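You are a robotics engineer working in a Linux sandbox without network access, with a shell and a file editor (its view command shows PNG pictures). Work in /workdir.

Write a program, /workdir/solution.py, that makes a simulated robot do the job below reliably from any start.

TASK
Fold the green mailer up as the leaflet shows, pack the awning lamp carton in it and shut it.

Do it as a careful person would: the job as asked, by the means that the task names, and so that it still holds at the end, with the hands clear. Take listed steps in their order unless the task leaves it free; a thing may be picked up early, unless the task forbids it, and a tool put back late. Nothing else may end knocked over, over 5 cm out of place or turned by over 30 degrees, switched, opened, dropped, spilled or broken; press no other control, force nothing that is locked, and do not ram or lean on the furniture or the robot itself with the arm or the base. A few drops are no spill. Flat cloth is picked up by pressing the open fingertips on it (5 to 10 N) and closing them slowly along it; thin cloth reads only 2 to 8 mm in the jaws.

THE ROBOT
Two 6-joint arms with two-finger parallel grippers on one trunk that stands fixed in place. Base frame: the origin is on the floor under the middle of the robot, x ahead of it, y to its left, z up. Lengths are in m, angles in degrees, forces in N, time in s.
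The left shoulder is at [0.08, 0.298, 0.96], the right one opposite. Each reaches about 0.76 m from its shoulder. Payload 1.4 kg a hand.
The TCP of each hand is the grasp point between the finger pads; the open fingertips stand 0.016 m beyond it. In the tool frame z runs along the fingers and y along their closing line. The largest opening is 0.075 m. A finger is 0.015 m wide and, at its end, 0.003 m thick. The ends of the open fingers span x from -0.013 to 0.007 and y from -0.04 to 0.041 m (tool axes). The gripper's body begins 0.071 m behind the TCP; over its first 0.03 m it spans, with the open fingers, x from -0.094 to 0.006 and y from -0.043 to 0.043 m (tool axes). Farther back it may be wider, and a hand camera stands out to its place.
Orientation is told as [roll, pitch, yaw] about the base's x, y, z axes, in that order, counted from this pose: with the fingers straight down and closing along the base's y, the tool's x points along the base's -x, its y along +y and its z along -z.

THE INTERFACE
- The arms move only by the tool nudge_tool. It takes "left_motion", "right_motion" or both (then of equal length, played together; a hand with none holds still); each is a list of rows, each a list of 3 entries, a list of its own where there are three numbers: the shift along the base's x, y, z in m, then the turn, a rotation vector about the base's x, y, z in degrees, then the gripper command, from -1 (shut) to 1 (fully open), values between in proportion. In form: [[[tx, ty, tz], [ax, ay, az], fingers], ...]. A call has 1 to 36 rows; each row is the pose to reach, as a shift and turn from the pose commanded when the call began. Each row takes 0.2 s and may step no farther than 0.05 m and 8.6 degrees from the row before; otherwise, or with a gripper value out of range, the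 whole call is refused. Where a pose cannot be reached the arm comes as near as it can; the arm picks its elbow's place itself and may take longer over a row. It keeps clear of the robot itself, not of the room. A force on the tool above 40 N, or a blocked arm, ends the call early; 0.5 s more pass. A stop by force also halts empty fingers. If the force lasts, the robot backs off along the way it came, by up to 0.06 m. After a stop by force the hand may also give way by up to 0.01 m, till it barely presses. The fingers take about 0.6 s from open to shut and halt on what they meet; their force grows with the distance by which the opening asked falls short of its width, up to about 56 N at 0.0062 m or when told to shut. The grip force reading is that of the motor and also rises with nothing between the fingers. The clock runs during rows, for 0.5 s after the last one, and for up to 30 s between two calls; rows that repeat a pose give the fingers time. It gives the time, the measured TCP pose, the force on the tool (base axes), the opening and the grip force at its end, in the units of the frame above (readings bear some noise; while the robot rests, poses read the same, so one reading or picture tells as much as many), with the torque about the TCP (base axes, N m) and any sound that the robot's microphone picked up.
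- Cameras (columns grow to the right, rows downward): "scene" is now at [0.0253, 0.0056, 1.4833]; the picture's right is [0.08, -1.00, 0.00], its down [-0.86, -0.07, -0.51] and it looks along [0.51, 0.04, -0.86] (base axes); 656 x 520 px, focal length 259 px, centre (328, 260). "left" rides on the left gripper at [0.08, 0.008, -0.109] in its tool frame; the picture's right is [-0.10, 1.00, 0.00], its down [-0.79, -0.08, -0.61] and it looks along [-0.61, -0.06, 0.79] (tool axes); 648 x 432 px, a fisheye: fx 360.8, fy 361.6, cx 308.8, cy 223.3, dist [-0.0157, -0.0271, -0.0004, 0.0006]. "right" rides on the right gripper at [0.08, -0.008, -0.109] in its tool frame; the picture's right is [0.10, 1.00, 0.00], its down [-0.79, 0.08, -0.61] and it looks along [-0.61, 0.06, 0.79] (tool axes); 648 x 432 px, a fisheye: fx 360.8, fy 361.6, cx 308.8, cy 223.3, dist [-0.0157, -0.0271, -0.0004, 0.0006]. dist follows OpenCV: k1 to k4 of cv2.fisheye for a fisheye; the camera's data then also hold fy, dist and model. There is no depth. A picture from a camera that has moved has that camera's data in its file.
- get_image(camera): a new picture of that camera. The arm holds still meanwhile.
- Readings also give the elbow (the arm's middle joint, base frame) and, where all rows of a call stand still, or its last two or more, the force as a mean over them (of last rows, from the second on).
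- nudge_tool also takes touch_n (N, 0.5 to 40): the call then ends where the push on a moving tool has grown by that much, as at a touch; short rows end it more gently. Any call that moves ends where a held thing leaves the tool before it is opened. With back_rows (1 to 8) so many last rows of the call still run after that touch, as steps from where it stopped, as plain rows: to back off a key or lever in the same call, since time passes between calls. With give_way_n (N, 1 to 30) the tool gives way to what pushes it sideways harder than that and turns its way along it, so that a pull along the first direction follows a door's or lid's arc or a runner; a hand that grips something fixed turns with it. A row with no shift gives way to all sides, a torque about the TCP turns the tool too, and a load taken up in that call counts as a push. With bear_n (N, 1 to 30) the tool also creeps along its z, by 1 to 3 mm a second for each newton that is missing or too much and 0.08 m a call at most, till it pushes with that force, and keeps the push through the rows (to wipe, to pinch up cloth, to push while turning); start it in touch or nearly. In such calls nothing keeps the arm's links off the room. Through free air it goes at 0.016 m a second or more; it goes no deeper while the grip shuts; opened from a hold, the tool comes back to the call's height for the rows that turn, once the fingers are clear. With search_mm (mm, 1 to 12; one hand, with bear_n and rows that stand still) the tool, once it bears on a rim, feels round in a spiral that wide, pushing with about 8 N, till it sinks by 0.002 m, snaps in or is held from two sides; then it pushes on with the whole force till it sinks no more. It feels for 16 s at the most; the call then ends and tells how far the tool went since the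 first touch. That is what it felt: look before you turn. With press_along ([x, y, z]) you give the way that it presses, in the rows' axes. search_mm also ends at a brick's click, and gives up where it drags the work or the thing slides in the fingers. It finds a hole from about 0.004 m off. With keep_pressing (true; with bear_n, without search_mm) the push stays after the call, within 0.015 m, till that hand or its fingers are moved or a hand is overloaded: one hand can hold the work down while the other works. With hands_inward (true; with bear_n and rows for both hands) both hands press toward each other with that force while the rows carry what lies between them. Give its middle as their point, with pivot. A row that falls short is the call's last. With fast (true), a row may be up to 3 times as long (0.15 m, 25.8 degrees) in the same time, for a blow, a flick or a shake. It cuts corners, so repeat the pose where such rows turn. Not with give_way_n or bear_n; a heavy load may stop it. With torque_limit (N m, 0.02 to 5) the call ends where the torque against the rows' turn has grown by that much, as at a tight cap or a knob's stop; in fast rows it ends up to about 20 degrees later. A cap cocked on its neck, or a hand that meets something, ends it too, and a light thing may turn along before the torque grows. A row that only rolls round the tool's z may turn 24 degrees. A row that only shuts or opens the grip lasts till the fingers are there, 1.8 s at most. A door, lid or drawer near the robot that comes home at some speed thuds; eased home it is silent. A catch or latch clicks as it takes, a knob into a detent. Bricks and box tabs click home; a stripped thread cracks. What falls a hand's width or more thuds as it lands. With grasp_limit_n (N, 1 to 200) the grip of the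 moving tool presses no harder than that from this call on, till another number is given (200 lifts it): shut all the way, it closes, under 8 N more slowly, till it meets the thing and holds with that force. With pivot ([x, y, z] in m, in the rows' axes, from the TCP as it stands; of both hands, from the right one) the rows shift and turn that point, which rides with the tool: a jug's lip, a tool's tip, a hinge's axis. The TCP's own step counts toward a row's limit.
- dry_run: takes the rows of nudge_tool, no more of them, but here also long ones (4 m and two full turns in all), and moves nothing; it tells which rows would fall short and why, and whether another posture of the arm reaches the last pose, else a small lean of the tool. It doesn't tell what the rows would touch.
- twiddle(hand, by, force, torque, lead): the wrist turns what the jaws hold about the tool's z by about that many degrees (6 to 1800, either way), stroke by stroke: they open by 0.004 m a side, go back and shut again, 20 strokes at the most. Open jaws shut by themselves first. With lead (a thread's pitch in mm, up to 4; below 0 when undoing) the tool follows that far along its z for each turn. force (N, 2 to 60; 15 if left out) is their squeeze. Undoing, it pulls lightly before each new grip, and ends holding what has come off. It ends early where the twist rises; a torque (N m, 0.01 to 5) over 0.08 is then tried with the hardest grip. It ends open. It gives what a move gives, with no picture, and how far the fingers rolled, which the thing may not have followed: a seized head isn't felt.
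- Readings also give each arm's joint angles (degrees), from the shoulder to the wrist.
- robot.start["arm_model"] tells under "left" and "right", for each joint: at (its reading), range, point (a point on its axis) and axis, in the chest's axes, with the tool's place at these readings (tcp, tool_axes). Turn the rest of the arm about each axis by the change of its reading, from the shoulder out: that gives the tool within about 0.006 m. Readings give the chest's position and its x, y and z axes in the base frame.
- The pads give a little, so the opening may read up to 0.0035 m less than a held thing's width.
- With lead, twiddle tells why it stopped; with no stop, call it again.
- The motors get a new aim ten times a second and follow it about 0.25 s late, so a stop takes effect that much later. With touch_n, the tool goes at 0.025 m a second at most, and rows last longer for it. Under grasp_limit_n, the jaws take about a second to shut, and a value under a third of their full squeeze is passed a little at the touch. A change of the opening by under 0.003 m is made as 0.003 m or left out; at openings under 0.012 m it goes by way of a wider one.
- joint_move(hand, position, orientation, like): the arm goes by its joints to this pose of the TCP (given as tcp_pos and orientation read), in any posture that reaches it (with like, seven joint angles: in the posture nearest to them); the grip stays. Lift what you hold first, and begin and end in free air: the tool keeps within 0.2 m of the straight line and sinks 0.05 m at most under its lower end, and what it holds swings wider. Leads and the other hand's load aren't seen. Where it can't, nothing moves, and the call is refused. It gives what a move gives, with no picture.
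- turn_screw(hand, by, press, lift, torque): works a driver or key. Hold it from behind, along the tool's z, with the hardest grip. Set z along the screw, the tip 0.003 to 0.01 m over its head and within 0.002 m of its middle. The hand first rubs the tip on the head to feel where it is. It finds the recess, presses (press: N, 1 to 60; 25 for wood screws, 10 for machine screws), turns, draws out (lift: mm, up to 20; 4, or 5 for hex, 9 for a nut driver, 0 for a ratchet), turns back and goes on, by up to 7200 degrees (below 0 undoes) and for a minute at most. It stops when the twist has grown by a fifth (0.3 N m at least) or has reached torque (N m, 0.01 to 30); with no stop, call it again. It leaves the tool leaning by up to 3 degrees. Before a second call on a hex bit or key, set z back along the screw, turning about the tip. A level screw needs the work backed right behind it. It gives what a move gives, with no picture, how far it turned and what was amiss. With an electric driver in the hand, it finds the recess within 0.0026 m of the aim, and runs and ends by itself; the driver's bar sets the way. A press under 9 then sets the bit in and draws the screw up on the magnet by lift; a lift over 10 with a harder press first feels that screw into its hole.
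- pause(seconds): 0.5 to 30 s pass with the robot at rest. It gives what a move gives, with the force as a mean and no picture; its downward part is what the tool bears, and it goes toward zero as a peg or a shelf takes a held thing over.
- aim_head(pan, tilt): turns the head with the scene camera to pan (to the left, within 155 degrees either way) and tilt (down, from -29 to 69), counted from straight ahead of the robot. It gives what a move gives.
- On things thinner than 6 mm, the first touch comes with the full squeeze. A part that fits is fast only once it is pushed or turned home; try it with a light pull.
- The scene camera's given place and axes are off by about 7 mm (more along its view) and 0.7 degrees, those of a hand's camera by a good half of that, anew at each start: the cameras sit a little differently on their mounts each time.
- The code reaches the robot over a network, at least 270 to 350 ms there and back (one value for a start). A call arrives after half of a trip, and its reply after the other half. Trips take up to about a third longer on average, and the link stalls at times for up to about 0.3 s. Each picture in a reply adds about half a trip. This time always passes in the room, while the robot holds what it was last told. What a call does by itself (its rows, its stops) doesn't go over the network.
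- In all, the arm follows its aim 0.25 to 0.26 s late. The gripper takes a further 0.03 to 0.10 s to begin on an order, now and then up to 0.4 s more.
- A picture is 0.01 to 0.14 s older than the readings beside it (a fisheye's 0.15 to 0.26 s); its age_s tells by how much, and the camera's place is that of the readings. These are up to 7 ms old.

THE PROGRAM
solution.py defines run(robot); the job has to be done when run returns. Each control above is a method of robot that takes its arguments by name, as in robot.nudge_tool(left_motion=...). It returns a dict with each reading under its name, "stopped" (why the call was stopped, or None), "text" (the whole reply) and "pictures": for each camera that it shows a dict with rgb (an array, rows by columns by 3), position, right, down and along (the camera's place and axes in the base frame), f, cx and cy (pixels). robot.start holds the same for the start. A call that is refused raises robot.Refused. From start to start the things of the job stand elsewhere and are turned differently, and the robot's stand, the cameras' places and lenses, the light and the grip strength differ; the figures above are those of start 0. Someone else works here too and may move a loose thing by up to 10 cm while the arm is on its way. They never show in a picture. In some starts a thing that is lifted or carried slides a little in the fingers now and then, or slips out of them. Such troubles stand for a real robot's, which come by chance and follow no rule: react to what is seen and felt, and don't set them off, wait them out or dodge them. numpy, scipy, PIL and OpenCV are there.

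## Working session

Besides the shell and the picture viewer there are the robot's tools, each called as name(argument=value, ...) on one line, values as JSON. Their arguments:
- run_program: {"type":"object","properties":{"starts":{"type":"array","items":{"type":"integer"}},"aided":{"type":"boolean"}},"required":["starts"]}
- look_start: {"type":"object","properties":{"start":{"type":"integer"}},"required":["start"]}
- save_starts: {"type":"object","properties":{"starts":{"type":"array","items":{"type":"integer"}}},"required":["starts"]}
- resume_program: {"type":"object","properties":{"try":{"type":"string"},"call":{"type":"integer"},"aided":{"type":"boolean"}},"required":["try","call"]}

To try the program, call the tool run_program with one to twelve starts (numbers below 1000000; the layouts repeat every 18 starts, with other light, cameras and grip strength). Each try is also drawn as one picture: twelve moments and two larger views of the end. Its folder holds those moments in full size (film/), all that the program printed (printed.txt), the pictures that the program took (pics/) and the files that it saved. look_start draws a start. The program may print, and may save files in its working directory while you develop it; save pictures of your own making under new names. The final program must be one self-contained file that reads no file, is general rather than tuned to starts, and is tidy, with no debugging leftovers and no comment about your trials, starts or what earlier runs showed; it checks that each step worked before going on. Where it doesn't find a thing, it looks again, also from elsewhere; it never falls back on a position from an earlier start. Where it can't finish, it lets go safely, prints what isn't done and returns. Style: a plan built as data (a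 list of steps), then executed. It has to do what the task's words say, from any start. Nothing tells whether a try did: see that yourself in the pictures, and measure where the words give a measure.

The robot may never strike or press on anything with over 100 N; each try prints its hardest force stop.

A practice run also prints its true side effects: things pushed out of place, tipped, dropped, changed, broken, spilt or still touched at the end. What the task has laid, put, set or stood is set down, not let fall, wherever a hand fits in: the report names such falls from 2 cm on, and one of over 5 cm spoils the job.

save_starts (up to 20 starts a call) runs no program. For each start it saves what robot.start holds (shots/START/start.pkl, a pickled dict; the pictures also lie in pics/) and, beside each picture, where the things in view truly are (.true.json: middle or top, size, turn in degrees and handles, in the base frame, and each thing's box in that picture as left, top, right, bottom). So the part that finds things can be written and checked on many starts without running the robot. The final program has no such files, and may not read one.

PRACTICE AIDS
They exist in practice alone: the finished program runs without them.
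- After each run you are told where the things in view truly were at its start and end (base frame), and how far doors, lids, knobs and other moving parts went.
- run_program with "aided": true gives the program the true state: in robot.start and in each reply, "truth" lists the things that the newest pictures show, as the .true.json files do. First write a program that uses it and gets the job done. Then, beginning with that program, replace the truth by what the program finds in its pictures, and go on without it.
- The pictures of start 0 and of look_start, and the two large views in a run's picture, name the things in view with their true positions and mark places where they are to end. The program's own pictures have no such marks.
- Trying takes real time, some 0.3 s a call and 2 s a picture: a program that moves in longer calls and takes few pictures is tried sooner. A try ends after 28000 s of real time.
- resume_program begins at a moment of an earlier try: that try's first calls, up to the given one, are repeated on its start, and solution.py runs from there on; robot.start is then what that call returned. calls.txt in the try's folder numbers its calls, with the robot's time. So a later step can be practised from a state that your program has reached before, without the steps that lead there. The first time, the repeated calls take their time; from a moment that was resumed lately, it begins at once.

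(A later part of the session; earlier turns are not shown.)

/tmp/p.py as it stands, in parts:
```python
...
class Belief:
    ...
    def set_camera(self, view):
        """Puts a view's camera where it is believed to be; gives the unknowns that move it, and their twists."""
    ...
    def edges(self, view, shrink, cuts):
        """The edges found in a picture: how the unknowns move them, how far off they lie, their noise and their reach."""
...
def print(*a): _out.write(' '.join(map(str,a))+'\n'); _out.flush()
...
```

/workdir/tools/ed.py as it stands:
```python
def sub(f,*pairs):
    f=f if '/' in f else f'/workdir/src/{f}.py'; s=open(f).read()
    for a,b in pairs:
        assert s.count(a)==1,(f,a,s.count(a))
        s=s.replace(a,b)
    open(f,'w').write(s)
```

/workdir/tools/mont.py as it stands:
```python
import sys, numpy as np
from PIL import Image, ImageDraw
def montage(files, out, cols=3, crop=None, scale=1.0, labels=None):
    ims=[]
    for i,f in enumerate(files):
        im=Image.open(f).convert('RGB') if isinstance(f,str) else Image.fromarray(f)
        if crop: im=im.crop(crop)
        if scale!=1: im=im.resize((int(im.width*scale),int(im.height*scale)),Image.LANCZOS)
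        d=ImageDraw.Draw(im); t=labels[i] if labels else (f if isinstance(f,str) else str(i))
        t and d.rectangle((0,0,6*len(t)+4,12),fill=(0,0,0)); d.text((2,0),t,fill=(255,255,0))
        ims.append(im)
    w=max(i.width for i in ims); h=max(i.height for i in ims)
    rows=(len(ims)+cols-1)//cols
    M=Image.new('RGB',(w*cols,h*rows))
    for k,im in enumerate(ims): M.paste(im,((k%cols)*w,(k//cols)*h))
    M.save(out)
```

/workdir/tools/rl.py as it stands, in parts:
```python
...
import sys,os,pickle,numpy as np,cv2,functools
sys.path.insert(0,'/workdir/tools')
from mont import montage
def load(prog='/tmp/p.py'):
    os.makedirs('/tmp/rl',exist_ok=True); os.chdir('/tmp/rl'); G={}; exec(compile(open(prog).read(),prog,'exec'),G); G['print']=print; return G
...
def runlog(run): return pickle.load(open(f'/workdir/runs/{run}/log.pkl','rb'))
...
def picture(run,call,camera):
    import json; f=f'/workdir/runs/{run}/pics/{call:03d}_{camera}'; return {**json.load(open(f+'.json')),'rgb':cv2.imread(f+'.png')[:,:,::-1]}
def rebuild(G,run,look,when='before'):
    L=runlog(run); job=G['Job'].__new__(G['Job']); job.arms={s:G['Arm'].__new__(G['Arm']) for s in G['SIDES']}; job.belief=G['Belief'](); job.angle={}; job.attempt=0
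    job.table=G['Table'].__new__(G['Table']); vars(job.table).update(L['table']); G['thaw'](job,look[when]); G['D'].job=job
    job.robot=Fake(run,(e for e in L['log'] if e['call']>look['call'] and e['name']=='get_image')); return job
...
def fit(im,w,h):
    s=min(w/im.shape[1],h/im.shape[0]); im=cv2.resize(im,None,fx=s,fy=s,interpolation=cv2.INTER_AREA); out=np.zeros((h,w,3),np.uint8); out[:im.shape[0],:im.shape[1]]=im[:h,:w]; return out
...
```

```bash
cd /workdir; ls runs/042_start7/pics/*.png | sed 's#.*/##' | tr '\n' ' ' | cut -c1-1700; echo; grep get_image runs/042_start7/calls.txt | awk '{printf "%s ",$1}' | cut -c1-700; cat runs/042_start7/pics/126_left.json | tr -d ' \n' | cut -c1-500
```

```text
000_left.png 000_right.png 000_scene.png 005_scene.png 007_scene.png 008_left.png 011_scene.png 012_right.png 016_scene.png 017_left.png 019_scene.png 020_left.png 028_scene.png 029_left.png 033_scene.png 034_left.png 039_scene.png 040_left.png 042_scene.png 043_left.png 045_scene.png 046_left.png 048_scene.png 049_left.png 051_scene.png 052_left.png 060_scene.png 061_left.png 063_scene.png 064_left.png 066_scene.png 067_left.png 075_scene.png 076_left.png 078_scene.png 079_left.png 081_scene.png 082_left.png 088_scene.png 089_left.png 091_scene.png 092_left.png 094_scene.png 095_left.png 102_scene.png 103_left.png 108_scene.png 109_right.png 116_scene.png 117_left.png 125_scene.png 126_left.png 132_scene.png 133_left.png 140_scene.png 141_right.png 149_scene.png 150_right.png 154_scene.png 155_right.png 161_scene.png 162_left.png 169_scene.png 170_left.png 172_scene.png 173_left.png 181_scene.png 182_left.png 186_scene.png 187_left.png 191_scene.png 192_left.png 194_scene.png 195_left.png 197_scene.png 198_left.png 201_scene.png 202_right.png 206_scene.png 207_left.png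 224_scene.png 225_right.png 228_scene.png 229_left.png 233_scene.png 234_left.png 236_scene.png 237_left.png 241_scene.png 242_left.png 245_scene.png 248_scene.png 249_left.png 250_right.png 253_scene.png 254_left.png 258_scene.png 259_left.png 261_scene.png 262_left.png 266_scene.png 267_left.png 270_scene.png 273_scene.png 274_left.png 275_right.png 278_scene.png 279_left.png 283_scene.png 284_left.png 286_scene.png 287_left.png 291_scene.png 292_left.png 295_scene.png 298_scene.png 299_left.png 300_right.png 

4 6 7 9 10 13 14 16 17 23 24 27 28 32 33 35 36 38 39 41 42 44 45 51 52 54 55 57 58 64 65 67 68 70 71 76 77 79 80 82 83 89 90 94 95 101 102 109 110 115 116 122 123 130 131 135 136 142 143 149 150 152 153 160 161 165 166 170 171 173 174 176 177 180 181 185 186 201 202 205 206 210 211 213 214 218 219 222 225 226 227 230 231 235 236 238 239 243 244 247 250 251 252 255 256 260 261 263 264 268 269 272 275 276 277 
{"position":[0.3671,0.3926,0.9645],"right":[0.0271,0.747,-0.6642],"down":[0.7836,0.3966,0.4782],"along":[0.6207,-0.5335,-0.5747],"f":360.8,"cx":308.8,"cy":223.3,"fy":361.6,"dist":[-0.0157,-0.0271,-0.0004,0.0006],"model":"fisheye","age_s":0.225}
```

```bash
cd /workdir; python3 - <<'E'
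import sys; sys.path.insert(0,'/workdir/tools')
from ed import sub
sub('tools/rl.py',("    import json; f=f'/workdir/runs/{run}/pics/{call:03d}_{camera}'; return","    import json,glob; F=sorted((f for f in glob.glob(f'/workdir/runs/{run}/pics/*.png') if '/000_' not in f),key=lambda f:int(f.split('/')[-1].split('_')[0])); f=F[[e['call'] for e in runlog(run)['log'] if e['name']=='get_image'].index(call)][:-4]; assert f.endswith(camera); return"))
E
python3 tools/rl.py 042_start7 200 204
```

```text
042_start7 200 front:77/88 RFE:0/-14 LFE:-2/-14
042_start7 204 front:74/88 RFE:-1/-14 LFE:-2/-14
```

View /workdir/out/m.png

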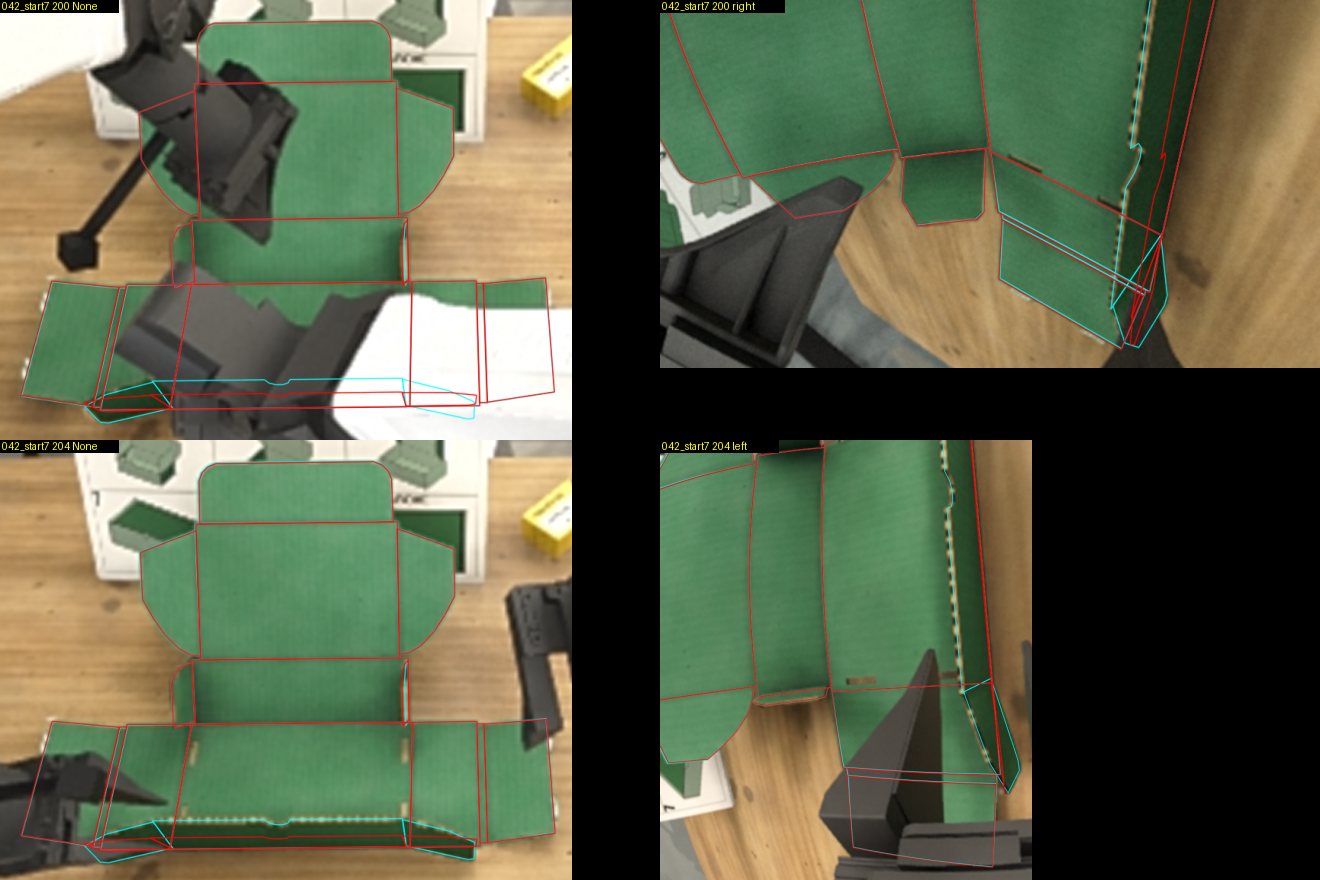

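```bash
cd /workdir; sed -n '/^STAGE 5/,$p' runs/042_start10/log.txt | grep -v "^  stage\|== stand_by" | cut -c1-150 | head -120
```

```text
STAGE 5 raise the front wall
== raise_front r [181] 332s @424,205,-84  LT=1 LI=15
    look 183 r [294,155] box[-1,1]+0 carton[0,-2]-1  
    look 188 l [287,194] box[-1,1]+0 carton[0,-1]-1  
  rocked [191] 355s @426,206,-84 tilt(10, 12) l[-50,155,59]w0 r[-1,-142,49]w0 back=40 lid=4 flap=3
  under [192] 359s @427,206,-85 tilt(7, 8) l[-53,155,59]w0 r[1,-120,6]w0 back=36
  holds [197] 370s @426,206,-85 l[-10,23,1]w0 r[0,-119,6]w0 lid=0 front=17
  started [198] 372s @427,206,-85 l[-10,22,1]w0 r[0,-118,16]w0 front=22
    look 205 r [217,181] box[0,0]+1 carton[-5,0]-2 LFE:0/-18 RFE:-1/-18 
STAGE 6 fold the far front ear in
== hold_front l [208] 420s @427,206,-85  
    look 209 l [455,109] box[0,1]+1 carton[-3,0]-1 LFE:-3/-18 RFE:-1/-18 
  pinched [213] 430s @429,208,-84 l[-49,-71,40]w2 LFE=-4
  holds [214] 432s @424,206,-84 l[-51,-75,39]w2 front=81
    look 214 l [440,74] box[0,1]+0 carton[1,0]-1 RFE:-1/-18 
== fold_front_ear r [216] 432s @424,206,-84  
    look 218 r [376,259] box[0,1]+0 carton[2,-1]-1 RFE:-1/-18 
  started [221] 442s @424,206,-84 l[-51,-77,38]w2 r[152,-74,35]w0 RFE=18
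    look 226 r [402,196] box[0,1]+1 carton[-1,-1]-1  
== fold_outer_wall r [228] 453s @425,207,-84  RFE=89
    look 229 r [452,209] box[0,1]+1 carton[-1,0]-1  
  started [232] 462s @425,207,-84 l[-50,-77,38]w2 r[232,-5,34]w0 RO=5 RT=4 RI=17
    look 237 r [446,179] box[0,1]+1 carton[-2,0]-1  
== release_front l [240] 477s @425,208,-84  
  let go [241] 479s @425,208,-84 l[-87,-74,110]w30 LFE=-10
STAGE 7 fold the near front ear in
== hold_front r [242] 483s @425,208,-84  
    look 244 r [310,181] box[0,1]+1 carton[-1,-1]-1  
  pinched [248] 494s @428,208,-84 r[36,-74,45]w3 
  holds [249] 495s @428,210,-84 r[37,-74,43]w3 
    look 249 r [271,128] box[0,1]+0 carton[2,-1]-0  
== fold_front_ear l [251] 495s @428,210,-84  
    look 253 l [233,370] box[0,1]+0 carton[4,-7]+1  
  started [256] 504s @428,210,-84 l[-155,-93,26]w0 r[36,-73,44]w3 LFE=6
    look 261 l [253,165] box[0,1]+0 carton[2,-6]+0  
== fold_outer_wall l [263] 515s @430,209,-85  LFE=91
    look 264 l [268,258] box[0,0]+0 carton[3,-8]+0  
  started [267] 526s @430,209,-85 l[-223,-9,35]w0 r[36,-74,44]w3 LO=7 LT=5 LI=20
    look 270 l [254,148] box[-1,1]+0 carton[5,-9]+1 LBE:76/89 
STAGE 8 roll the far side wall in
== stand_back l [272] 534s @430,209,-85  LBE=89 LO=45 LFE=91
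    look 273 l [243,123] box[-1,1]+0 carton[5,-9]+1 LBE:76/89 
  pinched [277] 543s @430,209,-85 l[-105,66,45]w0 r[36,-74,44]w3 LBE=104 back=39
stand_back: the jaws have missed the card
    look 278 l [255,130] box[-1,1]+0 carton[4,-9]+1 LBE:75/89 front:73/79 
== stand_back l [280] 546s @430,209,-85  LBE=89
      option 21 0.003
    look 281 l [256,122] box[-1,1]+0 carton[4,-9]+1 LBE:78/89 front:71/79 
  pinched [285] 554s @430,210,-85 l[-111,64,41]w2 r[36,-74,44]w3 LBE=77 back=36
  stands (90, 80, 44) [286] 559s @429,210,-85 l[-112,34,23]w2 r[36,-73,44]w3 LBE=80 LO=30 back=87
== set_front r [286] 559s @429,210,-85  
  upright 13 [287] 560s @429,210,-85 l[-112,34,23]w2 r[38,-62,45]w3 front=92
  let go [288] 562s @429,210,-85 l[-111,34,23]w2 r[61,-59,121]w30 
== ease_back l [288] 562s @429,210,-85  
  eased 3.9 [289] 564s @429,210,-85 l[-110,36,26]w2 r[62,-60,123]w30 LO=33 back=83
== lock_wall r [289] 564s @429,210,-85  
    look 290 r [389,153] box[-1,1]+1 carton[-4,-2]-2 LO:45/33 
  over [293] 577s @427,213,-86 l[-109,35,26]w2 r[80,1,79]w58 RO=90 RFE=93 RT=36 RI=35
  half [294] 580s @427,213,-86 l[-109,35,26]w2 r[84,1,48]w43 RFE=90 RT=70 RI=57
  squeezed [295] 585s @427,214,-86 l[-109,35,26]w2 r[101,1,29]w9 RI=111
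  seat 0 [296] 588s @427,213,-85 l[-109,37,26]w2 r[99,-1,30]w9 RT=66 RI=114
  seat 1 [297] 591s @428,213,-85 l[-109,36,26]w2 r[100,-1,29]w9 
  seat 2 [299] 595s @427,213,-85 l[-109,36,26]w2 r[100,1,29]w9 RT=62 RI=118
  seat 3 [300] 598s @427,214,-85 l[-109,36,26]w2 r[101,1,29]w9 
  seat 4 [302] 603s @427,216,-85 l[-108,36,26]w2 r[101,0,29]w9 
  seat 5 [303] 606s @427,216,-85 l[-108,36,26]w2 r[101,-1,28]w9 
lock_wall: the right tabs have not clicked
    look 305 r [211,160] box[-1,0]+1 carton[-3,-2]-2 LO:39/34 RT:28/40 RI:22/72 
== lock_wall r [307] 610s @425,216,-86  RO=56 RT=40 RI=72
    look 308 r [421,112] box[0,0]+1 carton[-2,-1]-1 RT:35/39 RI:16/71 
  over [311] 623s @423,217,-87 l[-107,35,26]w2 r[82,-7,66]w57 RO=89
  half [312] 625s @423,217,-87 l[-107,35,26]w2 r[87,-5,40]w42 LBE=83 RO=86 RT=49 RI=88
  squeezed [313] 629s @423,217,-87 l[-107,35,26]w2 r[103,-6,18]w9 RO=90 RT=62 RI=118
  seat 0 [314] 632s @424,217,-86 l[-107,36,26]w2 r[102,-7,18]w9 
  seat 1 [315] 636s @424,217,-86 l[-107,36,26]w2 r[101,-8,18]w9 
  seat 2 [317] 640s @423,220,-86 l[-107,37,26]w2 r[103,-7,18]w8 
  seat 3 [318] 644s @423,220,-86 l[-106,37,26]w2 r[103,-7,18]w8 
  seat 4 [320] 648s @423,219,-86 l[-107,36,26]w2 r[103,-7,18]w9 
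  seat 5 [321] 651s @423,220,-86 l[-106,36,26]w2 r[103,-8,18]w9 
lock_wall: the right tabs have not clicked
    look 323 r [197,182] box[1,1]+1 carton[-3,0]-1 RFE:84/89 RT:16/42 RI:17/76 
roll the far side wall in: lock_wall has not worked
  RECOVER [325] 655s @421,219,-87 l[-107,36,26]w2 r[108,-23,67]w25 RO=79 RT=42 RI=76
    look 327  [219] box[2,1]+0 carton[-1,0]-1 LBE:79/83 RFE:80/89 RT:16/36 RI:16/67 
    look 330 lr [430,251,149] box[0,0]+1 carton[-2,-1]-1 RO:109/50 RFE:80/89 RT:16/34 RI:17/65 
== hold_front r [333] 668s @410,221,-92  back=74 RBE=86 RO=50 RT=34 RI=65
    look 335 r [188,134] box[0,0]+1 carton[-2,-1]-1 front:67/89 RO:109/50 RFE:80/89 RT:16/34 RI:17/65 
  pinched [339] 680s @413,221,-91 r[47,-85,45]w0 back=42
hold_front: the jaws have missed the card
    look 340 r [189,125] box[0,0]-0 carton[3,-2]-0 front:68/90 RO:109/50 RFE:80/89 RT:16/34 RI:17/65 
== hold_front r [342] 683s @413,221,-91  
    look 343 r [243,157] box[0,0]-0 carton[4,-2]-0 front:69/90 RO:109/50 RFE:79/89 RT:16/34 RI:19/65 
  pinched [347] 691s @429,240,-94 r[63,-84,51]w0 front=88
hold_front: the jaws have missed the card
    look 348 r [251,125] box[1,0]+0 carton[0,0]-1 front:71/88 RO:109/50 RFE:79/88 RT:16/34 RI:18/65 
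roll the far side wall in: hold_front has not worked
  RECOVER [350] 694s @429,240,-94 r[90,-99,102]w16 
    look 352  [254] box[0,0]+0 carton[0,-1]-1 front:71/88 RO:109/50 RFE:79/88 RT:16/34 RI:18/65 
    look 355 lr [440,271,230] box[1,0]+1 carton[-1,0]-1 front:72/88 RBE:45/86 RO:104/50 RFE:78/88 RT:16/34 RI:19/65 
== hold_front r [358] 707s @429,240,-94  
    look 360 r [219,111] box[0,0]+0 carton[1,-1]-1 LFE:86/91 front:72/88 RBE:44/86 RO:104/50 RFE:79/88 RT:16/34 RI:19/65 
  pinched [364] 720s @432,246,-94 tilt(1, 2) r[38,-79,47]w2 front=70
  holds [365] 722s @435,243,-95 r[38,-75,45]w2 front=79
    look 365 r [290,54] box[0,0]+1 carton[-1,0]-1 LFE:86/90 RBE:44/86 RO:104/50 RFE:78/88 RT:16/34 RI:20/65 
== stand_back l [367] 722s @435,243,-95  
    look 369 l [287,95] box[0,-1]+1 carton[-1,0]-2 LFE:85/90 front:75/79 RO:101/50 RFE:78/88 RT:16/34 RI:21/65 
  pinched [373] 731s @435,243,-95 l[-108,59,45]w2 r[37,-76,47]w2 
  stands (90, 72, 40) [374] 736s @435,243,-95 l[-116,29,24]w2 r[37,-76,47]w2 LBE=72 LO=9 back=89
== set_front r [374] 736s @435,243,-95  
  upright 13 [375] 738s @435,243,-95 l[-116,29,24]w2 r[38,-69,47]w3 front=89
  let go [376] 740s @435,243,-95 l[-116,29,24]w2 r[60,-63,120]w30 
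== ease_back l [376] 740s @435,243,-95  
  eased 3.2 [377] 741s @435,243,-95 l[-116,31,26]w2 r[66,-66,120]w30 LO=18 back=86
== lock_wall r [377] 741s @435,243,-95  
    look 378 r [182,171] box[0,0]+1 carton[-1,1]-1 LO:36/19 LFE:85/90 RBE:44/87 RO:101/50 RFE:78/88 RT:16/34 RI:21/65 
  pinched [382] 754s @435,243,-95 l[-116,31,26]w2 r[106,-12,41]w0 RBE=77 RO=27 RFE=100 RT=39 RI=72
lock_wall: the jaws have missed the card
      option 4 -0.03
    look 383 r [220,104] box[0,1]+0 carton[-2,0]-1 LO:35/19 LFE:85/90 RBE:45/77 RO:101/16 RFE:78/118 RT:16/36 RI:21/69 
== lock_wall r [385] 756s @435,243,-95  RO=16 RFE=118 RT=36 RI=69
```

```bash
cd /workdir; sed -n '/^STAGE 7/,$p' runs/042_start15/log.txt | grep -v "^  stage\|== stand_by\|^  seat [1-4]" | sed 's/box\[[^ ]* //; s/carton\[[^ ]* //' | cut -c1-140 | head -75; echo ------8;  sed -n '/^STAGE 5/,/STAGE 6/p' runs/042_start8/log.txt | sed 's/box\[[^ ]* //; s/carton\[[^ ]* //' | cut -c1-140 | head -30
```

```text
STAGE 7 fold the near front ear in
== hold_front r [277] 525s @475,167,-89  
    look 279 r [399,173]  
  pinched [283] 535s @479,167,-89 r[30,-90,44]w3 
  holds [284] 537s @477,169,-89 r[32,-90,41]w3 
    look 284 r [426,120]  
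== fold_front_ear l [286] 537s @477,169,-89  
    look 288 l [380,217]  
  started [291] 546s @477,169,-89 l[-158,-110,26]w0 r[30,-89,43]w3 LFE=7
    look 296 l [411,156]  
== fold_outer_wall l [298] 557s @477,169,-89  LFE=90
    look 299 l [419,256]  
  started [302] 567s @477,169,-89 l[-231,-25,33]w0 r[30,-89,43]w3 LO=6 LT=4 LI=19
    look 305 l [420,235]  
STAGE 8 roll the far side wall in
== stand_back l [307] 575s @477,169,-89  LO=46 LBE=91 LFE=90
      option 21 0.003
    look 308 l [364,193]  
  pinched [312] 585s @477,168,-90 l[-112,48,35]w2 r[31,-88,43]w3 
  stands (90, 88, 36) [313] 590s @477,168,-90 l[-114,4,18]w2 r[31,-88,43]w3 back=89
== set_front r [313] 590s @477,168,-90  
  upright 13 [314] 591s @477,168,-90 l[-114,5,18]w2 r[31,-79,43]w3 front=92
  let go [315] 593s @477,168,-90 l[-114,5,18]w2 r[53,-71,116]w30 
== ease_back l [315] 593s @477,168,-90  
  eased 3.0 [316] 594s @480,169,-91 l[-113,7,21]w2 r[59,-76,118]w30 back=86
== lock_wall r [316] 594s @480,169,-91  
    look 317 r [436,176] RI:19/14 
  over [320] 608s @478,172,-92 l[-111,7,22]w2 r[76,-15,77]w57 RO=90 RFE=92 RI=36 RT=36
  half [321] 610s @477,173,-92 l[-110,8,22]w2 r[81,-14,49]w42 RI=53 RT=71
  squeezed [322] 615s @478,172,-92 l[-110,7,22]w2 r[98,-19,10]w9 RI=112 RT=68
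  seat 0 [323] 618s @477,172,-92 l[-110,8,22]w2 r[100,-20,8]w9 
  seat 5 [330] 636s @475,170,-93 l[-111,7,21]w2 r[94,-15,17]w9 
lock_wall: the right tabs have not clicked
    look 332 r [340,327] RI:19/85 RT:7/48 
== lock_wall r [334] 640s @474,170,-93  RO=84 RFE=89 RI=85 RT=48
    look 335 r [259,255] RO:85/51 RI:13/68 RT:6/39 
  pinched [339] 651s @474,170,-93 l[-111,8,21]w2 r[112,-33,60]w6 RO=28 RBE=77 RI=72 RT=52
  seat 0 [340] 654s @474,170,-93 l[-111,7,21]w2 r[102,-33,60]w7 RO=37 RBE=96 RI=76 RT=49
  seat 5 [347] 672s @474,169,-93 l[-111,7,21]w2 r[107,-31,13]w0 front=74
lock_wall: the right tabs have not clicked
    look 349 r [185,244] RO:86/36 RFE:86/70 RI:12/56 RT:5/30 
roll the far side wall in: lock_wall has not worked
  RECOVER [351] 676s @474,169,-93 l[-112,7,21]w2 r[105,-35,66]w16 RO=36 RFE=70 RI=56 RT=30
    look 353  [318] back:84/40 front:91/76 RO:89/39 RBE:84/90 RFE:87/70 RI:12/55 RT:5/30 MOVED
    look 356 lr [231,260,103] LO:22/45 LBE:52/91 front:87/76 RO:112/39 RBE:84/90 RFE:87/70 RI:12/55 RT:5/30 
== hold_front r [359] 690s @472,168,-92  back=40
      option 16 0.002
    look 361 r [180,131] LO:23/45 LBE:52/91 back:52/40 RO:112/39 RBE:84/90 RFE:87/70 RI:12/55 RT:5/30 MOVED
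hold_front: something has been moved
    look 364 r [107,102] LO:24/45 LBE:52/91 RO:112/39 RBE:84/90 RFE:87/70 RW:-33/0 RI:12/55 RT:5/30 
== hold_front r [366] 702s @472,168,-92  
      option 16 0.001
    look 368 r [266,85] LO:26/45 LBE:52/91 back:53/40 RO:112/39 RBE:84/90 RFE:87/70 RI:12/55 RT:5/30 
  pinched [372] 711s @474,168,-92 r[44,-90,43]w3 RO=39
  holds [373] 712s @475,170,-92 r[46,-87,41]w3 front=80 RFE=75
    look 373 r [336,30] LO:35/45 LBE:52/91 back:52/40 RO:113/39 RBE:84/90 RFE:87/75 RI:12/55 RT:5/30 
== stand_back l [375] 712s @475,170,-92  
    look 377 l [346,51] LO:37/44 LBE:53/91 back:51/40 RO:111/39 RBE:83/90 RFE:87/75 RI:12/55 RT:5/30 
  pinched [381] 723s @474,170,-92 l[-125,41,28]w0 r[45,-86,43]w3 LO=34
stand_back: the jaws have missed the card
    look 382 l [352,48] LBE:53/91 LFE:85/90 back:51/40 RO:112/39 RBE:84/90 RFE:87/75 RI:12/55 RT:5/30 
== stand_back l [384] 725s @474,170,-92  
    look 385 l [394,77] LFE:83/90 back:50/40 RO:113/39 RBE:84/90 RFE:87/75 RI:13/55 RT:5/30 
  pinched [389] 733s @475,168,-93 l[-112,38,42]w2 r[46,-86,43]w3 
  stands (90, 72, 40) [390] 738s @475,168,-93 l[-124,12,23]w2 r[46,-86,43]w3 LBE=73 back=80
== set_front r [390] 738s @475,168,-93  
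  upright 12 [391] 740s @475,168,-93 l[-124,12,23]w2 r[46,-79,42]w3 front=92 RFE=88
  let go [392] 742s @475,168,-93 l[-124,12,23]w2 r[66,-71,117]w30 
== ease_back l [392] 742s @475,168,-93  
  eased 3.3 [393] 743s @476,169,-94 l[-123,14,26]w2 r[73,-75,118]w30 back=78
== lock_wall r [393] 743s @476,169,-94  
    look 394 r [272,301] LFE:84/90 back:82/77 LW:-5/0 RO:113/35 RBE:84/90 RI:13/55 RT:5/30 
  pinched [398] 752s @476,171,-94 l[-122,14,27]w2 r[104,-26,33]w2 RO=35 RFE=92
  seat 0 [399] 755s @476,171,-94 l[-122,14,27]w2 r[103,-25,33]w3 
  seat 5 [406] 772s @476,170,-94 l[-122,14,27]w2 r[107,-28,24]w3 
------8
STAGE 5 raise the front wall
== raise_front r [171] 313s @406,221,-81  LT=1 LI=16
    look 173 r [410,128]  
      travel spare -0.006 [np.float64(0.0), np.float64(0.043)]
    look 178 l [403,221]  
  rocked [181] 338s @404,228,-85 tilt(12, 22) l[-29,168,50]w0 r[54,-138,48]w0 LO=5 lid=10 flap=8
  under [182] 342s @414,232,-85 tilt(7, 8) l[-25,167,47]w0 r[60,-124,0]w0 LO=2 lid=4 flap=4
  holds [187] 353s @414,232,-85 l[47,23,-2]w0 r[60,-124,0]w0 front=9 lid=0
  started [188] 355s @414,232,-85 l[47,23,-2]w0 r[61,-120,15]w0 front=12
  stage 78 short 39 gain 1.0 [189] 357s @414,232,-85 l[47,23,-2]w0 r[63,-115,22]w0 front=19
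   TEXT 190 stopped in row 2 (right hand): the arm was blocked (hand on something outside)
    look 194 r [296,107] front:94/4 MOVED
== stand_by r [196] 396s @415,232,-85  front=4
STAGE 6 fold the far front ear in
```

```bash
cd /workdir; sed -n '/^STAGE 7/,$p' runs/042_start5/log.txt | grep -v "^  stage\|== stand_by\|^  seat [1-4]" | sed 's/box\[[^ ]* //; s/carton\[[^ ]* //' | grep -v "^    look [0-9]* [lr]* \[[0-9,]*\] *$" | cut -c1-140 | sed -n '1,135p'
```

```text
STAGE 7 fold the near front ear in
== hold_front r [242] 495s @417,172,-91  
    look 244 r [302,114] LFE:-6/-15 front:65/81 RFE:90/-40 
  pinched [248] 506s @420,173,-91 r[36,-86,43]w0 front=86
hold_front: the jaws have missed the card
    look 249 r [266,129] LFE:-8/-15 front:64/86 RFE:90/-40 
== hold_front r [251] 508s @420,173,-91  
    look 252 r [288,140] LFE:-8/-15 front:64/86 RFE:92/-40 
  pinched [256] 516s @425,175,-91 r[56,-87,42]w0 front=89
hold_front: the jaws have missed the card
    look 257 r [295,152] LFE:-8/-15 front:64/89 RFE:92/-40 
fold the near front ear in: hold_front has not worked
  RECOVER [259] 519s @425,175,-91 r[86,-107,93]w16 
    look 261  [305] LFE:-9/-15 front:64/89 RFE:92/-40 
    look 264 lr [557,263,301] LFE:-8/-15 RFE:92/-40 
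== hold_front r [267] 532s @425,175,-91  
    look 269 r [345,144] LFE:-9/-15 front:68/89 RFE:92/-40 
  pinched [273] 545s @444,199,-93 tilt(1, 4) r[68,-86,56]w2 back=39 LFE=-18 front=65 RFE=-32
  holds [274] 547s @440,198,-93 r[69,-76,51]w2 LFE=-15 front=78
    look 274 r [248,137] RFE:92/-32 
== fold_front_ear l [276] 547s @440,198,-93  
    look 278 l [221,171] RFE:92/-32 
  started [281] 558s @440,198,-93 l[-149,-89,24]w0 r[69,-76,52]w2 LFE=5
    look 287 l [239,154] RFE:92/-31 
== fold_outer_wall l [289] 571s @440,198,-93  LFE=90
    look 290 l [258,139] RFE:92/-31 
  started [293] 583s @439,198,-93 l[-217,-4,31]w0 r[69,-75,52]w2 LO=6 LT=6 LI=21
    look 298 l [243,115] LBE:76/90 RFE:92/-31 
STAGE 8 roll the far side wall in
== stand_back l [300] 593s @440,198,-93  LO=46 LBE=90 LFE=90
      option 21 0.0
    look 301 l [248,110] LBE:78/90 front:74/80 RFE:92/-31 
  pinched [305] 604s @439,198,-93 l[-106,69,42]w2 r[69,-75,52]w2 LBE=78
  stands (90, 80, 40) [306] 609s @439,198,-93 l[-108,33,24]w2 r[69,-75,52]w2 LO=14 back=90
== set_front r [306] 609s @439,198,-93  
  upright 13 [307] 611s @439,198,-93 l[-108,34,24]w2 r[69,-66,52]w2 front=91
  let go [308] 613s @439,198,-93 l[-108,34,24]w2 r[104,-60,123]w30 
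== ease_back l [308] 613s @439,198,-93  
  eased 2.9 [309] 614s @445,199,-93 l[-106,35,26]w2 r[109,-69,121]w30 LO=27 back=87
== lock_wall r [309] 614s @445,199,-93  
    look 310 r [437,157] LO:47/27 
  over [313] 627s @443,204,-94 l[-104,36,27]w2 r[84,0,80]w60 LBE=82 RO=89 RFE=-72 RI=35 RT=37
  half [314] 629s @443,205,-95 l[-104,35,27]w2 r[89,2,48]w43 front=85 RFE=-57 RT=90
  squeezed [315] 633s @443,204,-94 l[-104,36,27]w2 r[97,1,21]w26 RI=67 RT=95
  hard [316] 635s @443,205,-94 l[-105,36,27]w2 r[104,0,22]w9 RFE=-65 RI=110 RT=70
  seat 0 [317] 639s @443,205,-94 l[-105,36,27]w2 r[104,1,21]w10 RI=105 RT=75
   TEXT 323 heard: click, click
    look 324 r [192,69] LO:47/27 front:90/85 RFE:90/-66 RI:90/101 RT:90/80 
== unpinch l [326] 656s @442,204,-95  
  let go [327] 659s @442,204,-94 l[-116,2,93]w30 r[110,-4,15]w8 
STAGE 9 roll the near side wall in
== lock_wall l [327] 659s @442,204,-94  
    look 328 l [302,166] front:90/85 lid:-4/-0 RFE:90/-66 RI:90/101 RT:90/80 
   TEXT 331 stopped in row 9 (left hand): the force on the tool passed its limit at 40 N (the readings are from after the stop)
lock_wall: the left hand was stopped
    look 332 l [298,135] front:90/85 RFE:90/-66 RI:90/101 RT:90/80 MOVED
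== lock_wall l [334] 674s @441,203,-94  LO=39
    look 335 l [297,128] front:90/85 lid:-4/-0 RFE:90/-66 RI:90/101 RT:90/80 
  over [338] 684s @445,192,-94 l[-84,-14,63]w60 r[108,-5,14]w8 LO=91 LBE=96 LT=47 LI=33 LFE=93
  half [339] 686s @445,194,-94 l[-84,-14,35]w42 r[108,-5,15]w8 LBE=90 LT=91 LI=40 LFE=90
  squeezed [340] 690s @444,198,-94 l[-95,-14,20]w23 r[109,-5,15]w8 LI=70 RFE=-68
  hard [341] 692s @444,197,-94 l[-100,-13,20]w8 r[108,-5,15]w8 LT=70 LI=110
  seat 0 [342] 696s @444,198,-94 l[-99,-13,20]w10 r[109,-5,15]w8 LT=77 LI=103
   TEXT 345 heard: click, click
    look 346 l [198,79] LT:90/79 LI:90/101 front:90/86 RFE:90/-68 RI:90/101 RT:90/80 
== unpinch l [348] 704s @442,200,-93  
  let go [349] 708s @442,200,-93 l[-108,-22,104]w29 r[109,-6,15]w8 LI=100
== press_top l [349] 708s @442,200,-93  
    look 351 l [248,94] LT:90/79 LI:90/100 front:90/86 RFE:90/-68 RI:90/101 RT:90/80 
  pressed [354] 715s @442,200,-93 l[-100,-7,67]w0 r[108,-6,15]w8 LT=95 LI=86
STAGE 10 fold the near wing
== move_box r [356] 720s @442,201,-93  
    look 358 r [245,127] LI:90/86 RFE:90/-69 RI:90/101 RT:90/80 
  dragged [360] 722s @389,177,-66 r[113,-8,12]w8 lid=-4
    look 361 r [253,133] LI:90/86 RFE:90/-68 RI:90/101 RT:90/80 
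== unpinch r [363] 725s @387,177,-66  
  let go [364] 728s @387,177,-66 r[109,-18,89]w30 lid=-1 flap=1 RFE=-65
== press_top r [364] 728s @387,177,-66  
    look 366 r [268,240] LI:90/86 RFE:90/-65 RI:90/100 RT:90/80 
  pressed [369] 735s @387,177,-66 r[109,-14,64]w0 RI=90 RT=90
== hold_box r [370] 737s @387,177,-66  
    look 371 r [284,222] LI:90/86 
  holds [376] 747s @387,177,-66 r[22,-7,1]w0 
== fold_wing l [376] 747s @387,177,-66  
    look 377 l [317,173] LI:90/86 RFE:90/-64 
  turned (70, -1, 0) [380] 762s @387,177,-66 l[-88,56,137]w51 r[22,-7,0]w0 back=91 LW=96
  squeezed [381] 765s @387,177,-66 l[-62,70,136]w6 r[22,-7,0]w0 LW=172
    look 383 l [316,161] LI:90/86 RFE:90/-64 
STAGE 11 fold the tuck flap and the far wing
== move_box l [387] 786s @388,177,-66  
    look 390 l [458,211] LI:90/86 RFE:90/-64 
  pinched [394] 802s @386,175,-66 l[-51,-64,39]w2 
    look 397 l [457,70] LI:90/86 RFE:89/-67 
  dragged [399] 806s @364,142,-109 tilt(1, 0) l[-53,-63,39]w2 front=89
    look 400 l [460,55] LI:90/86 RFE:89/-68 
== fold_flap r [402] 810s @364,142,-109  RFE=-68
    look 404 r [458,199] LI:90/86 RFE:89/-68 
  pinched [408] 820s @364,142,-109 l[-55,-64,37]w2 r[72,75,227]w2 
  folded (-30, 55, -1) [409] 825s @366,143,-108 l[-54,-64,37]w2 r[79,102,182]w2 back=85 lid=-22 flap=115
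  let go [411] 830s @367,144,-108 l[-53,-64,37]w2 r[120,60,272]w30 back=88 lid=-8 flap=53
    look 411 r [309,57] LI:90/86 flap:49/53 RFE:89/-68 
== fold_wing r [413] 830s @367,144,-108  
    look 414 r [514,185] LI:90/86 RFE:88/-68 
  turned (80, 1, 8) [417] 843s @364,144,-109 tilt(2, 2) l[-54,-63,37]w2 r[89,80,150]w46 back=91 lid=6 RW=7
  squeezed [418] 847s @364,144,-109 tilt(1, 2) l[-54,-63,37]w2 r[65,84,147]w1 RW=3
fold_wing: the right wing has slipped
    look 419 r [364,112] LI:90/86 flap:49/53 RW:6/2 
== fold_wing r [421] 849s @364,144,-109 tilt(1, 2)  lid=2
    look 422 r [532,135] LI:90/86 
  turned (80, 1, 15) [425] 858s @364,144,-109 tilt(1, 2) l[-54,-63,37]w2 r[95,56,136]w51 RW=98
  squeezed [426] 862s @366,145,-108 l[-54,-63,37]w2 r[77,58,137]w6 RW=172
    look 428 r [512,181] LI:90/86 
== unpinch l [431] 883s @366,145,-108  
  let go [432] 885s @365,145,-108 l[-94,-49,109]w30 
STAGE 12 pack the carton
== pack r [433] 890s @365,145,-108  
      packing -0.007
      aside 0.01
    look 434 r [567,259] LI:90/86 
  taken [438] 900s @365,145,-108 r[428,82,8]w51 
    look 440 r [441,161] LI:90/86 
  set [443] 909s @365,145,-108 r[403,74,9]w51 
    look 444 r [549,289] LI:90/86 
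== pack r [446] 911s @365,145,-108  
      packing -0.009
      aside 0.012
    look 447 r [498,186] LI:90/86 
  taken [451] 921s @365,145,-108 r[397,75,10]w54 
   TEXT 452 stopped in row 3 (right hand): the held thing left the tool
pack: the carton has slipped from the jaws
    look 453 r [554,274] LI:90/86 
== pack r [455] 926s @365,145,-108  
      packing -0.01
      aside 0.011
    look 456 r [522,209] LI:90/86 
```

```bash
cd /workdir; free -g | head -2; python3 tools/rl.py 042_start15 335 356 042_start10 273 >/dev/null; PLAIN=1 python3 tools/rl.py 042_start15 335 042_start10 273 042_start0 443 473 2>&1 | tail -4
```

```text
               total        used        free      shared  buff/cache   available
Mem:               3           0           3           0           0           3
042_start15 335 RO:85/51 RI:13/68 RT:6/39
042_start10 273 LBE:76/89
042_start0 443 RFE:86/-68 RT:93/89 RW:106/87
042_start0 473 RFE:86/-68 RT:93/89 lid:86/92 RW:104/89
```

View /workdir/out/m.png

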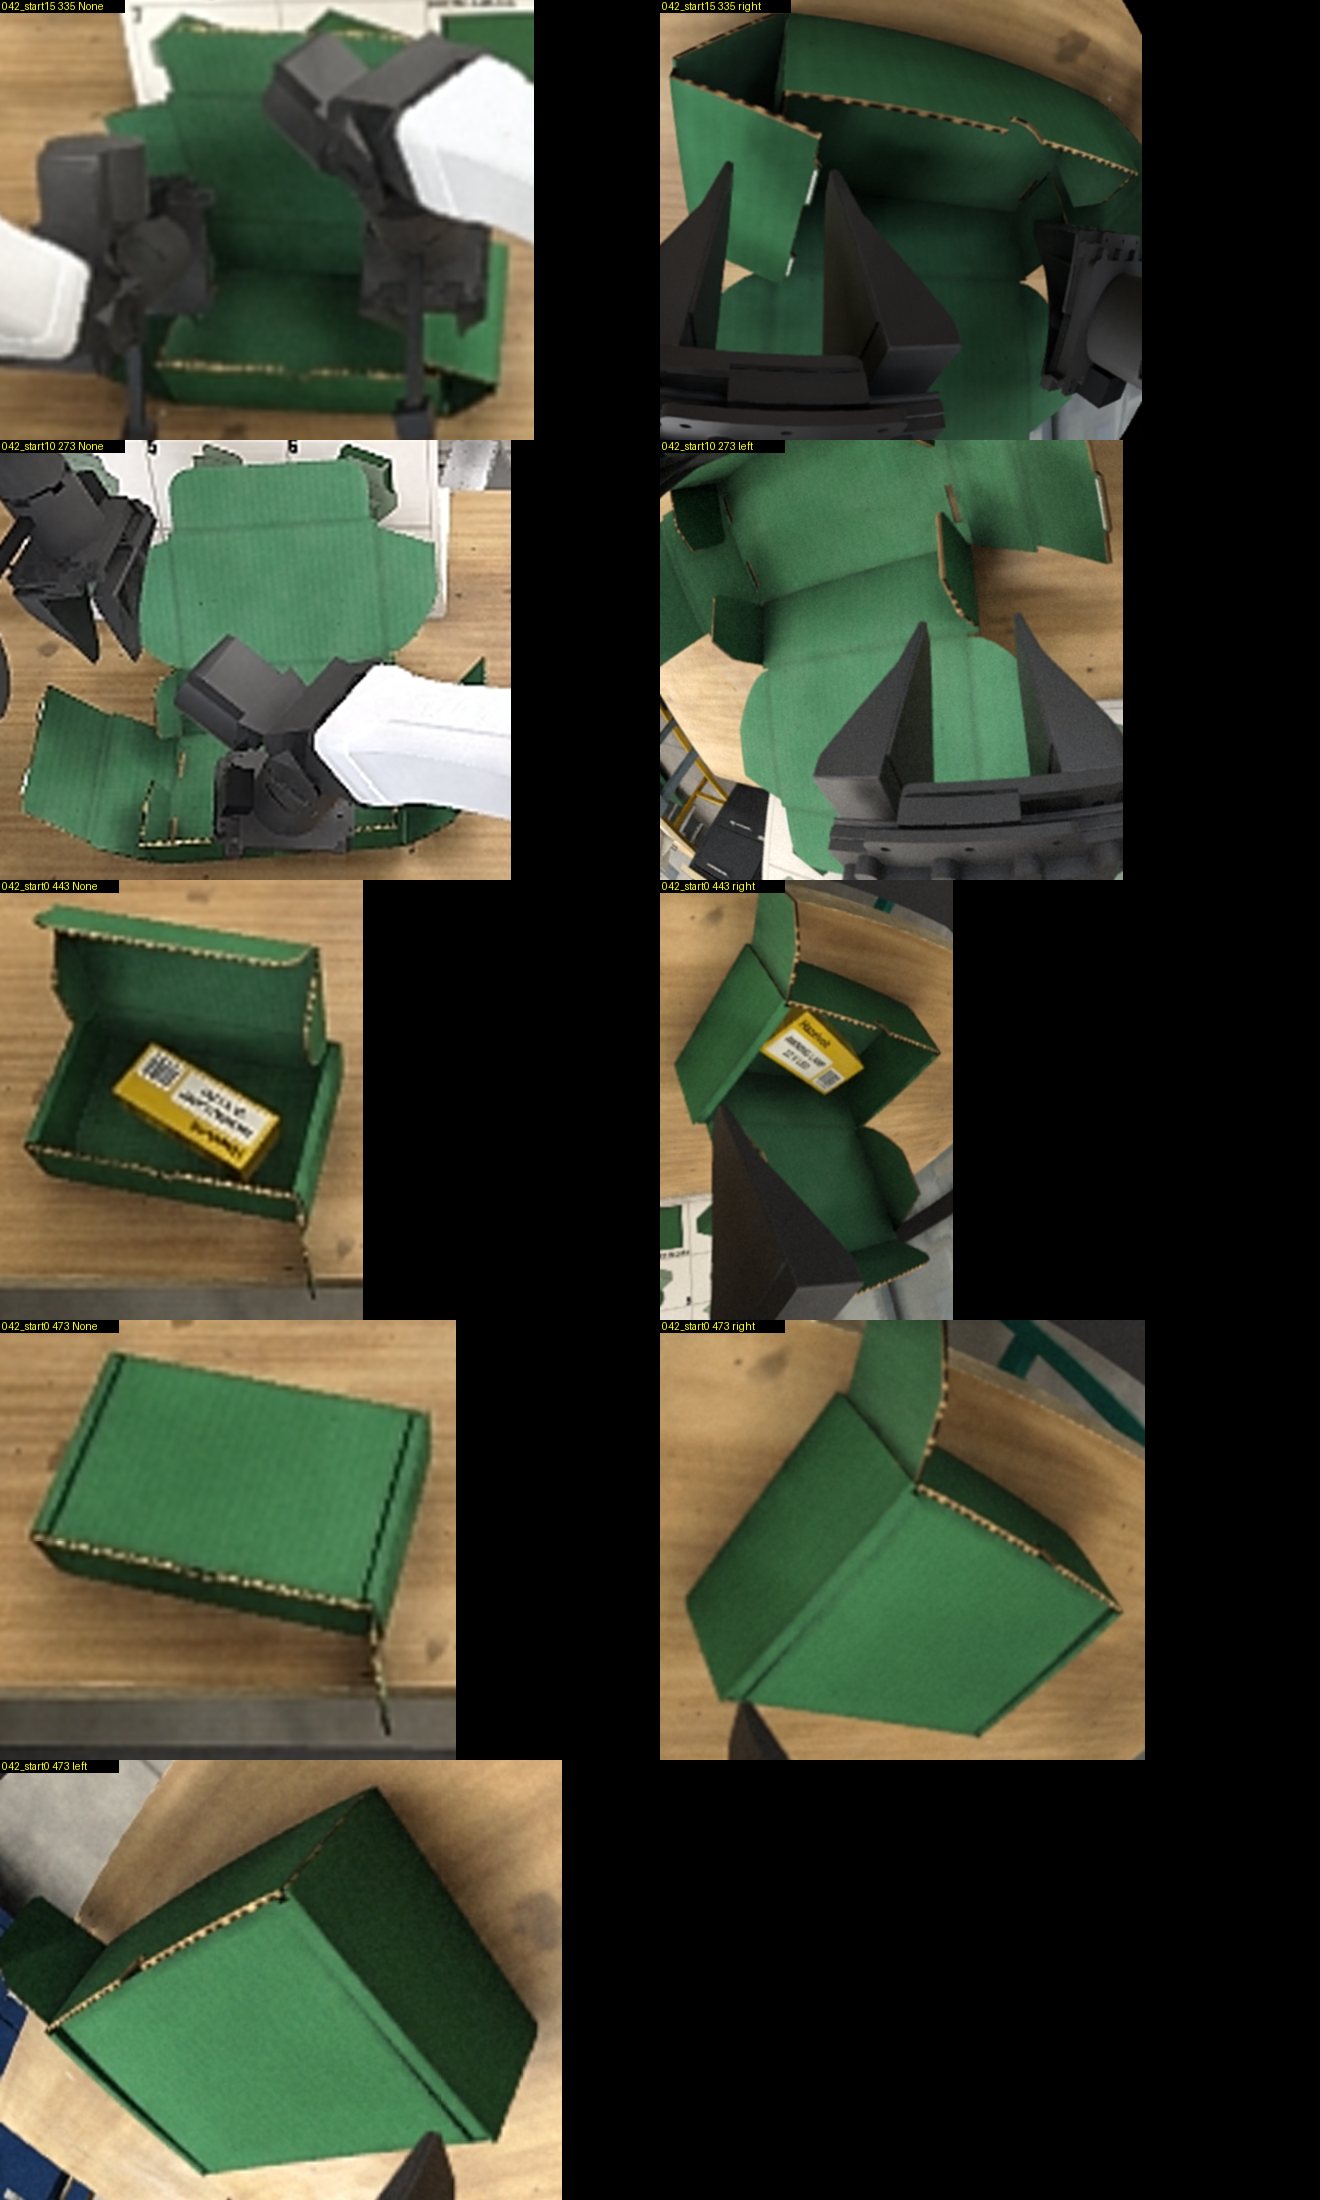

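```bash
cd /workdir; cat > tools/ds.py <<'E'
"""ds.py RUN... : index of real looks -> /tmp/ds.pkl"""
import sys,pickle,glob,json,numpy as np
sys.path.insert(0,'/workdir/tools')
from rl import *
G=load(); out=[]
for run in sys.argv[1:]:
    L=runlog(run); calls=[e['call'] for e in L['log'] if e['name']=='get_image']
    F=sorted((f for f in glob.glob(f'/workdir/runs/{run}/pics/*.png') if '/000_' not in f),key=lambda f:int(f.split('/')[-1].split('_')[0]))
    for look in L['looks']:
        job=rebuild(G,run,look,'after'); before=rebuild(G,run,look); k=next(i for i,c in enumerate(calls) if c>look['call']); views=[]
        for j,side in enumerate([None,*look['sides']]):
            v=G['View'].__new__(G['View']); J=json.load(open(F[k+j][:-4]+'.json')); v.side=side
            v.read=G['pose'](G['Rotation'].from_matrix(np.column_stack([J['right'],J['down'],J['along']])).as_matrix(),J['position'])
            if side: v.joints,v.mount=job.arms[side].joints,job.mounts[side]
            job.belief.set_camera(v); views.append((F[k+j],side,v.T))
        out.append(dict(run=run,call=look['call'],box=job.box,views=views,true=look['angles'],fresh={n for n,c in look['when'].items() if c>look['call']},after=dict(job.angle),before=dict(before.angle),ranges=before.belief.ranges,fixed=job.belief.fixed))
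pickle.dump(out,open('/tmp/ds.pkl','wb')); print(len(out))
E
python3 tools/ds.py $(ls runs | grep ^042_); cat > /tmp/f1.py <<'E'
import sys; sys.path.insert(0,'/workdir/tools')
from rl import *
import json
from scipy import ndimage
G=load(); DS=pickle.load(open('/tmp/ds.pkl','rb')); ims=[]
for run,call in (('042_start15',335),('042_start10',273),('042_start0',443),('042_start7',204)):
  d=next(d for d in DS if d['run']==run and d['call']==call)
  for f,side,T in d['views']:
    rgb=cv2.imread(f)[:,:,::-1]; C=G['Colours'](rgb); green=C.edges[G['MAILER']][0]
    s=1.3 if side else 0.6
    r,g,b=cv2.split(cv2.GaussianBlur(rgb.astype(np.float32),(0,0),s))
    def grad(a): return np.hypot(cv2.Sobel(a,-1,1,0),cv2.Sobel(a,-1,0,1))/8*(2.5 if side else 1.2)
    line=np.maximum(grad(np.log(g+10))/0.15,grad((g-r)/(g+r+12))/0.08)
    k=np.ones((9,9) if side else (4,4),np.uint8); tint=(g-r)/(g+r+12)
    cut=cv2.morphologyEx(tint,cv2.MORPH_BLACKHAT,k)/0.2
    near=cv2.dilate(green,np.ones((7,7) if side else (3,3),np.uint8))
    im=np.dstack([np.clip(cut,0,1)*near,np.clip(line,0,1)*near,green*0.5])
    if not side: im=im[130:330,170:400]; rgb=rgb[130:330,170:400]
    ims.append(fit(np.uint8(im*255),500,335))
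montage(ims,'/workdir/out/m.png',cols=2,labels=['']*8)
E
python3 /tmp/f1.py
```

```text
901
```

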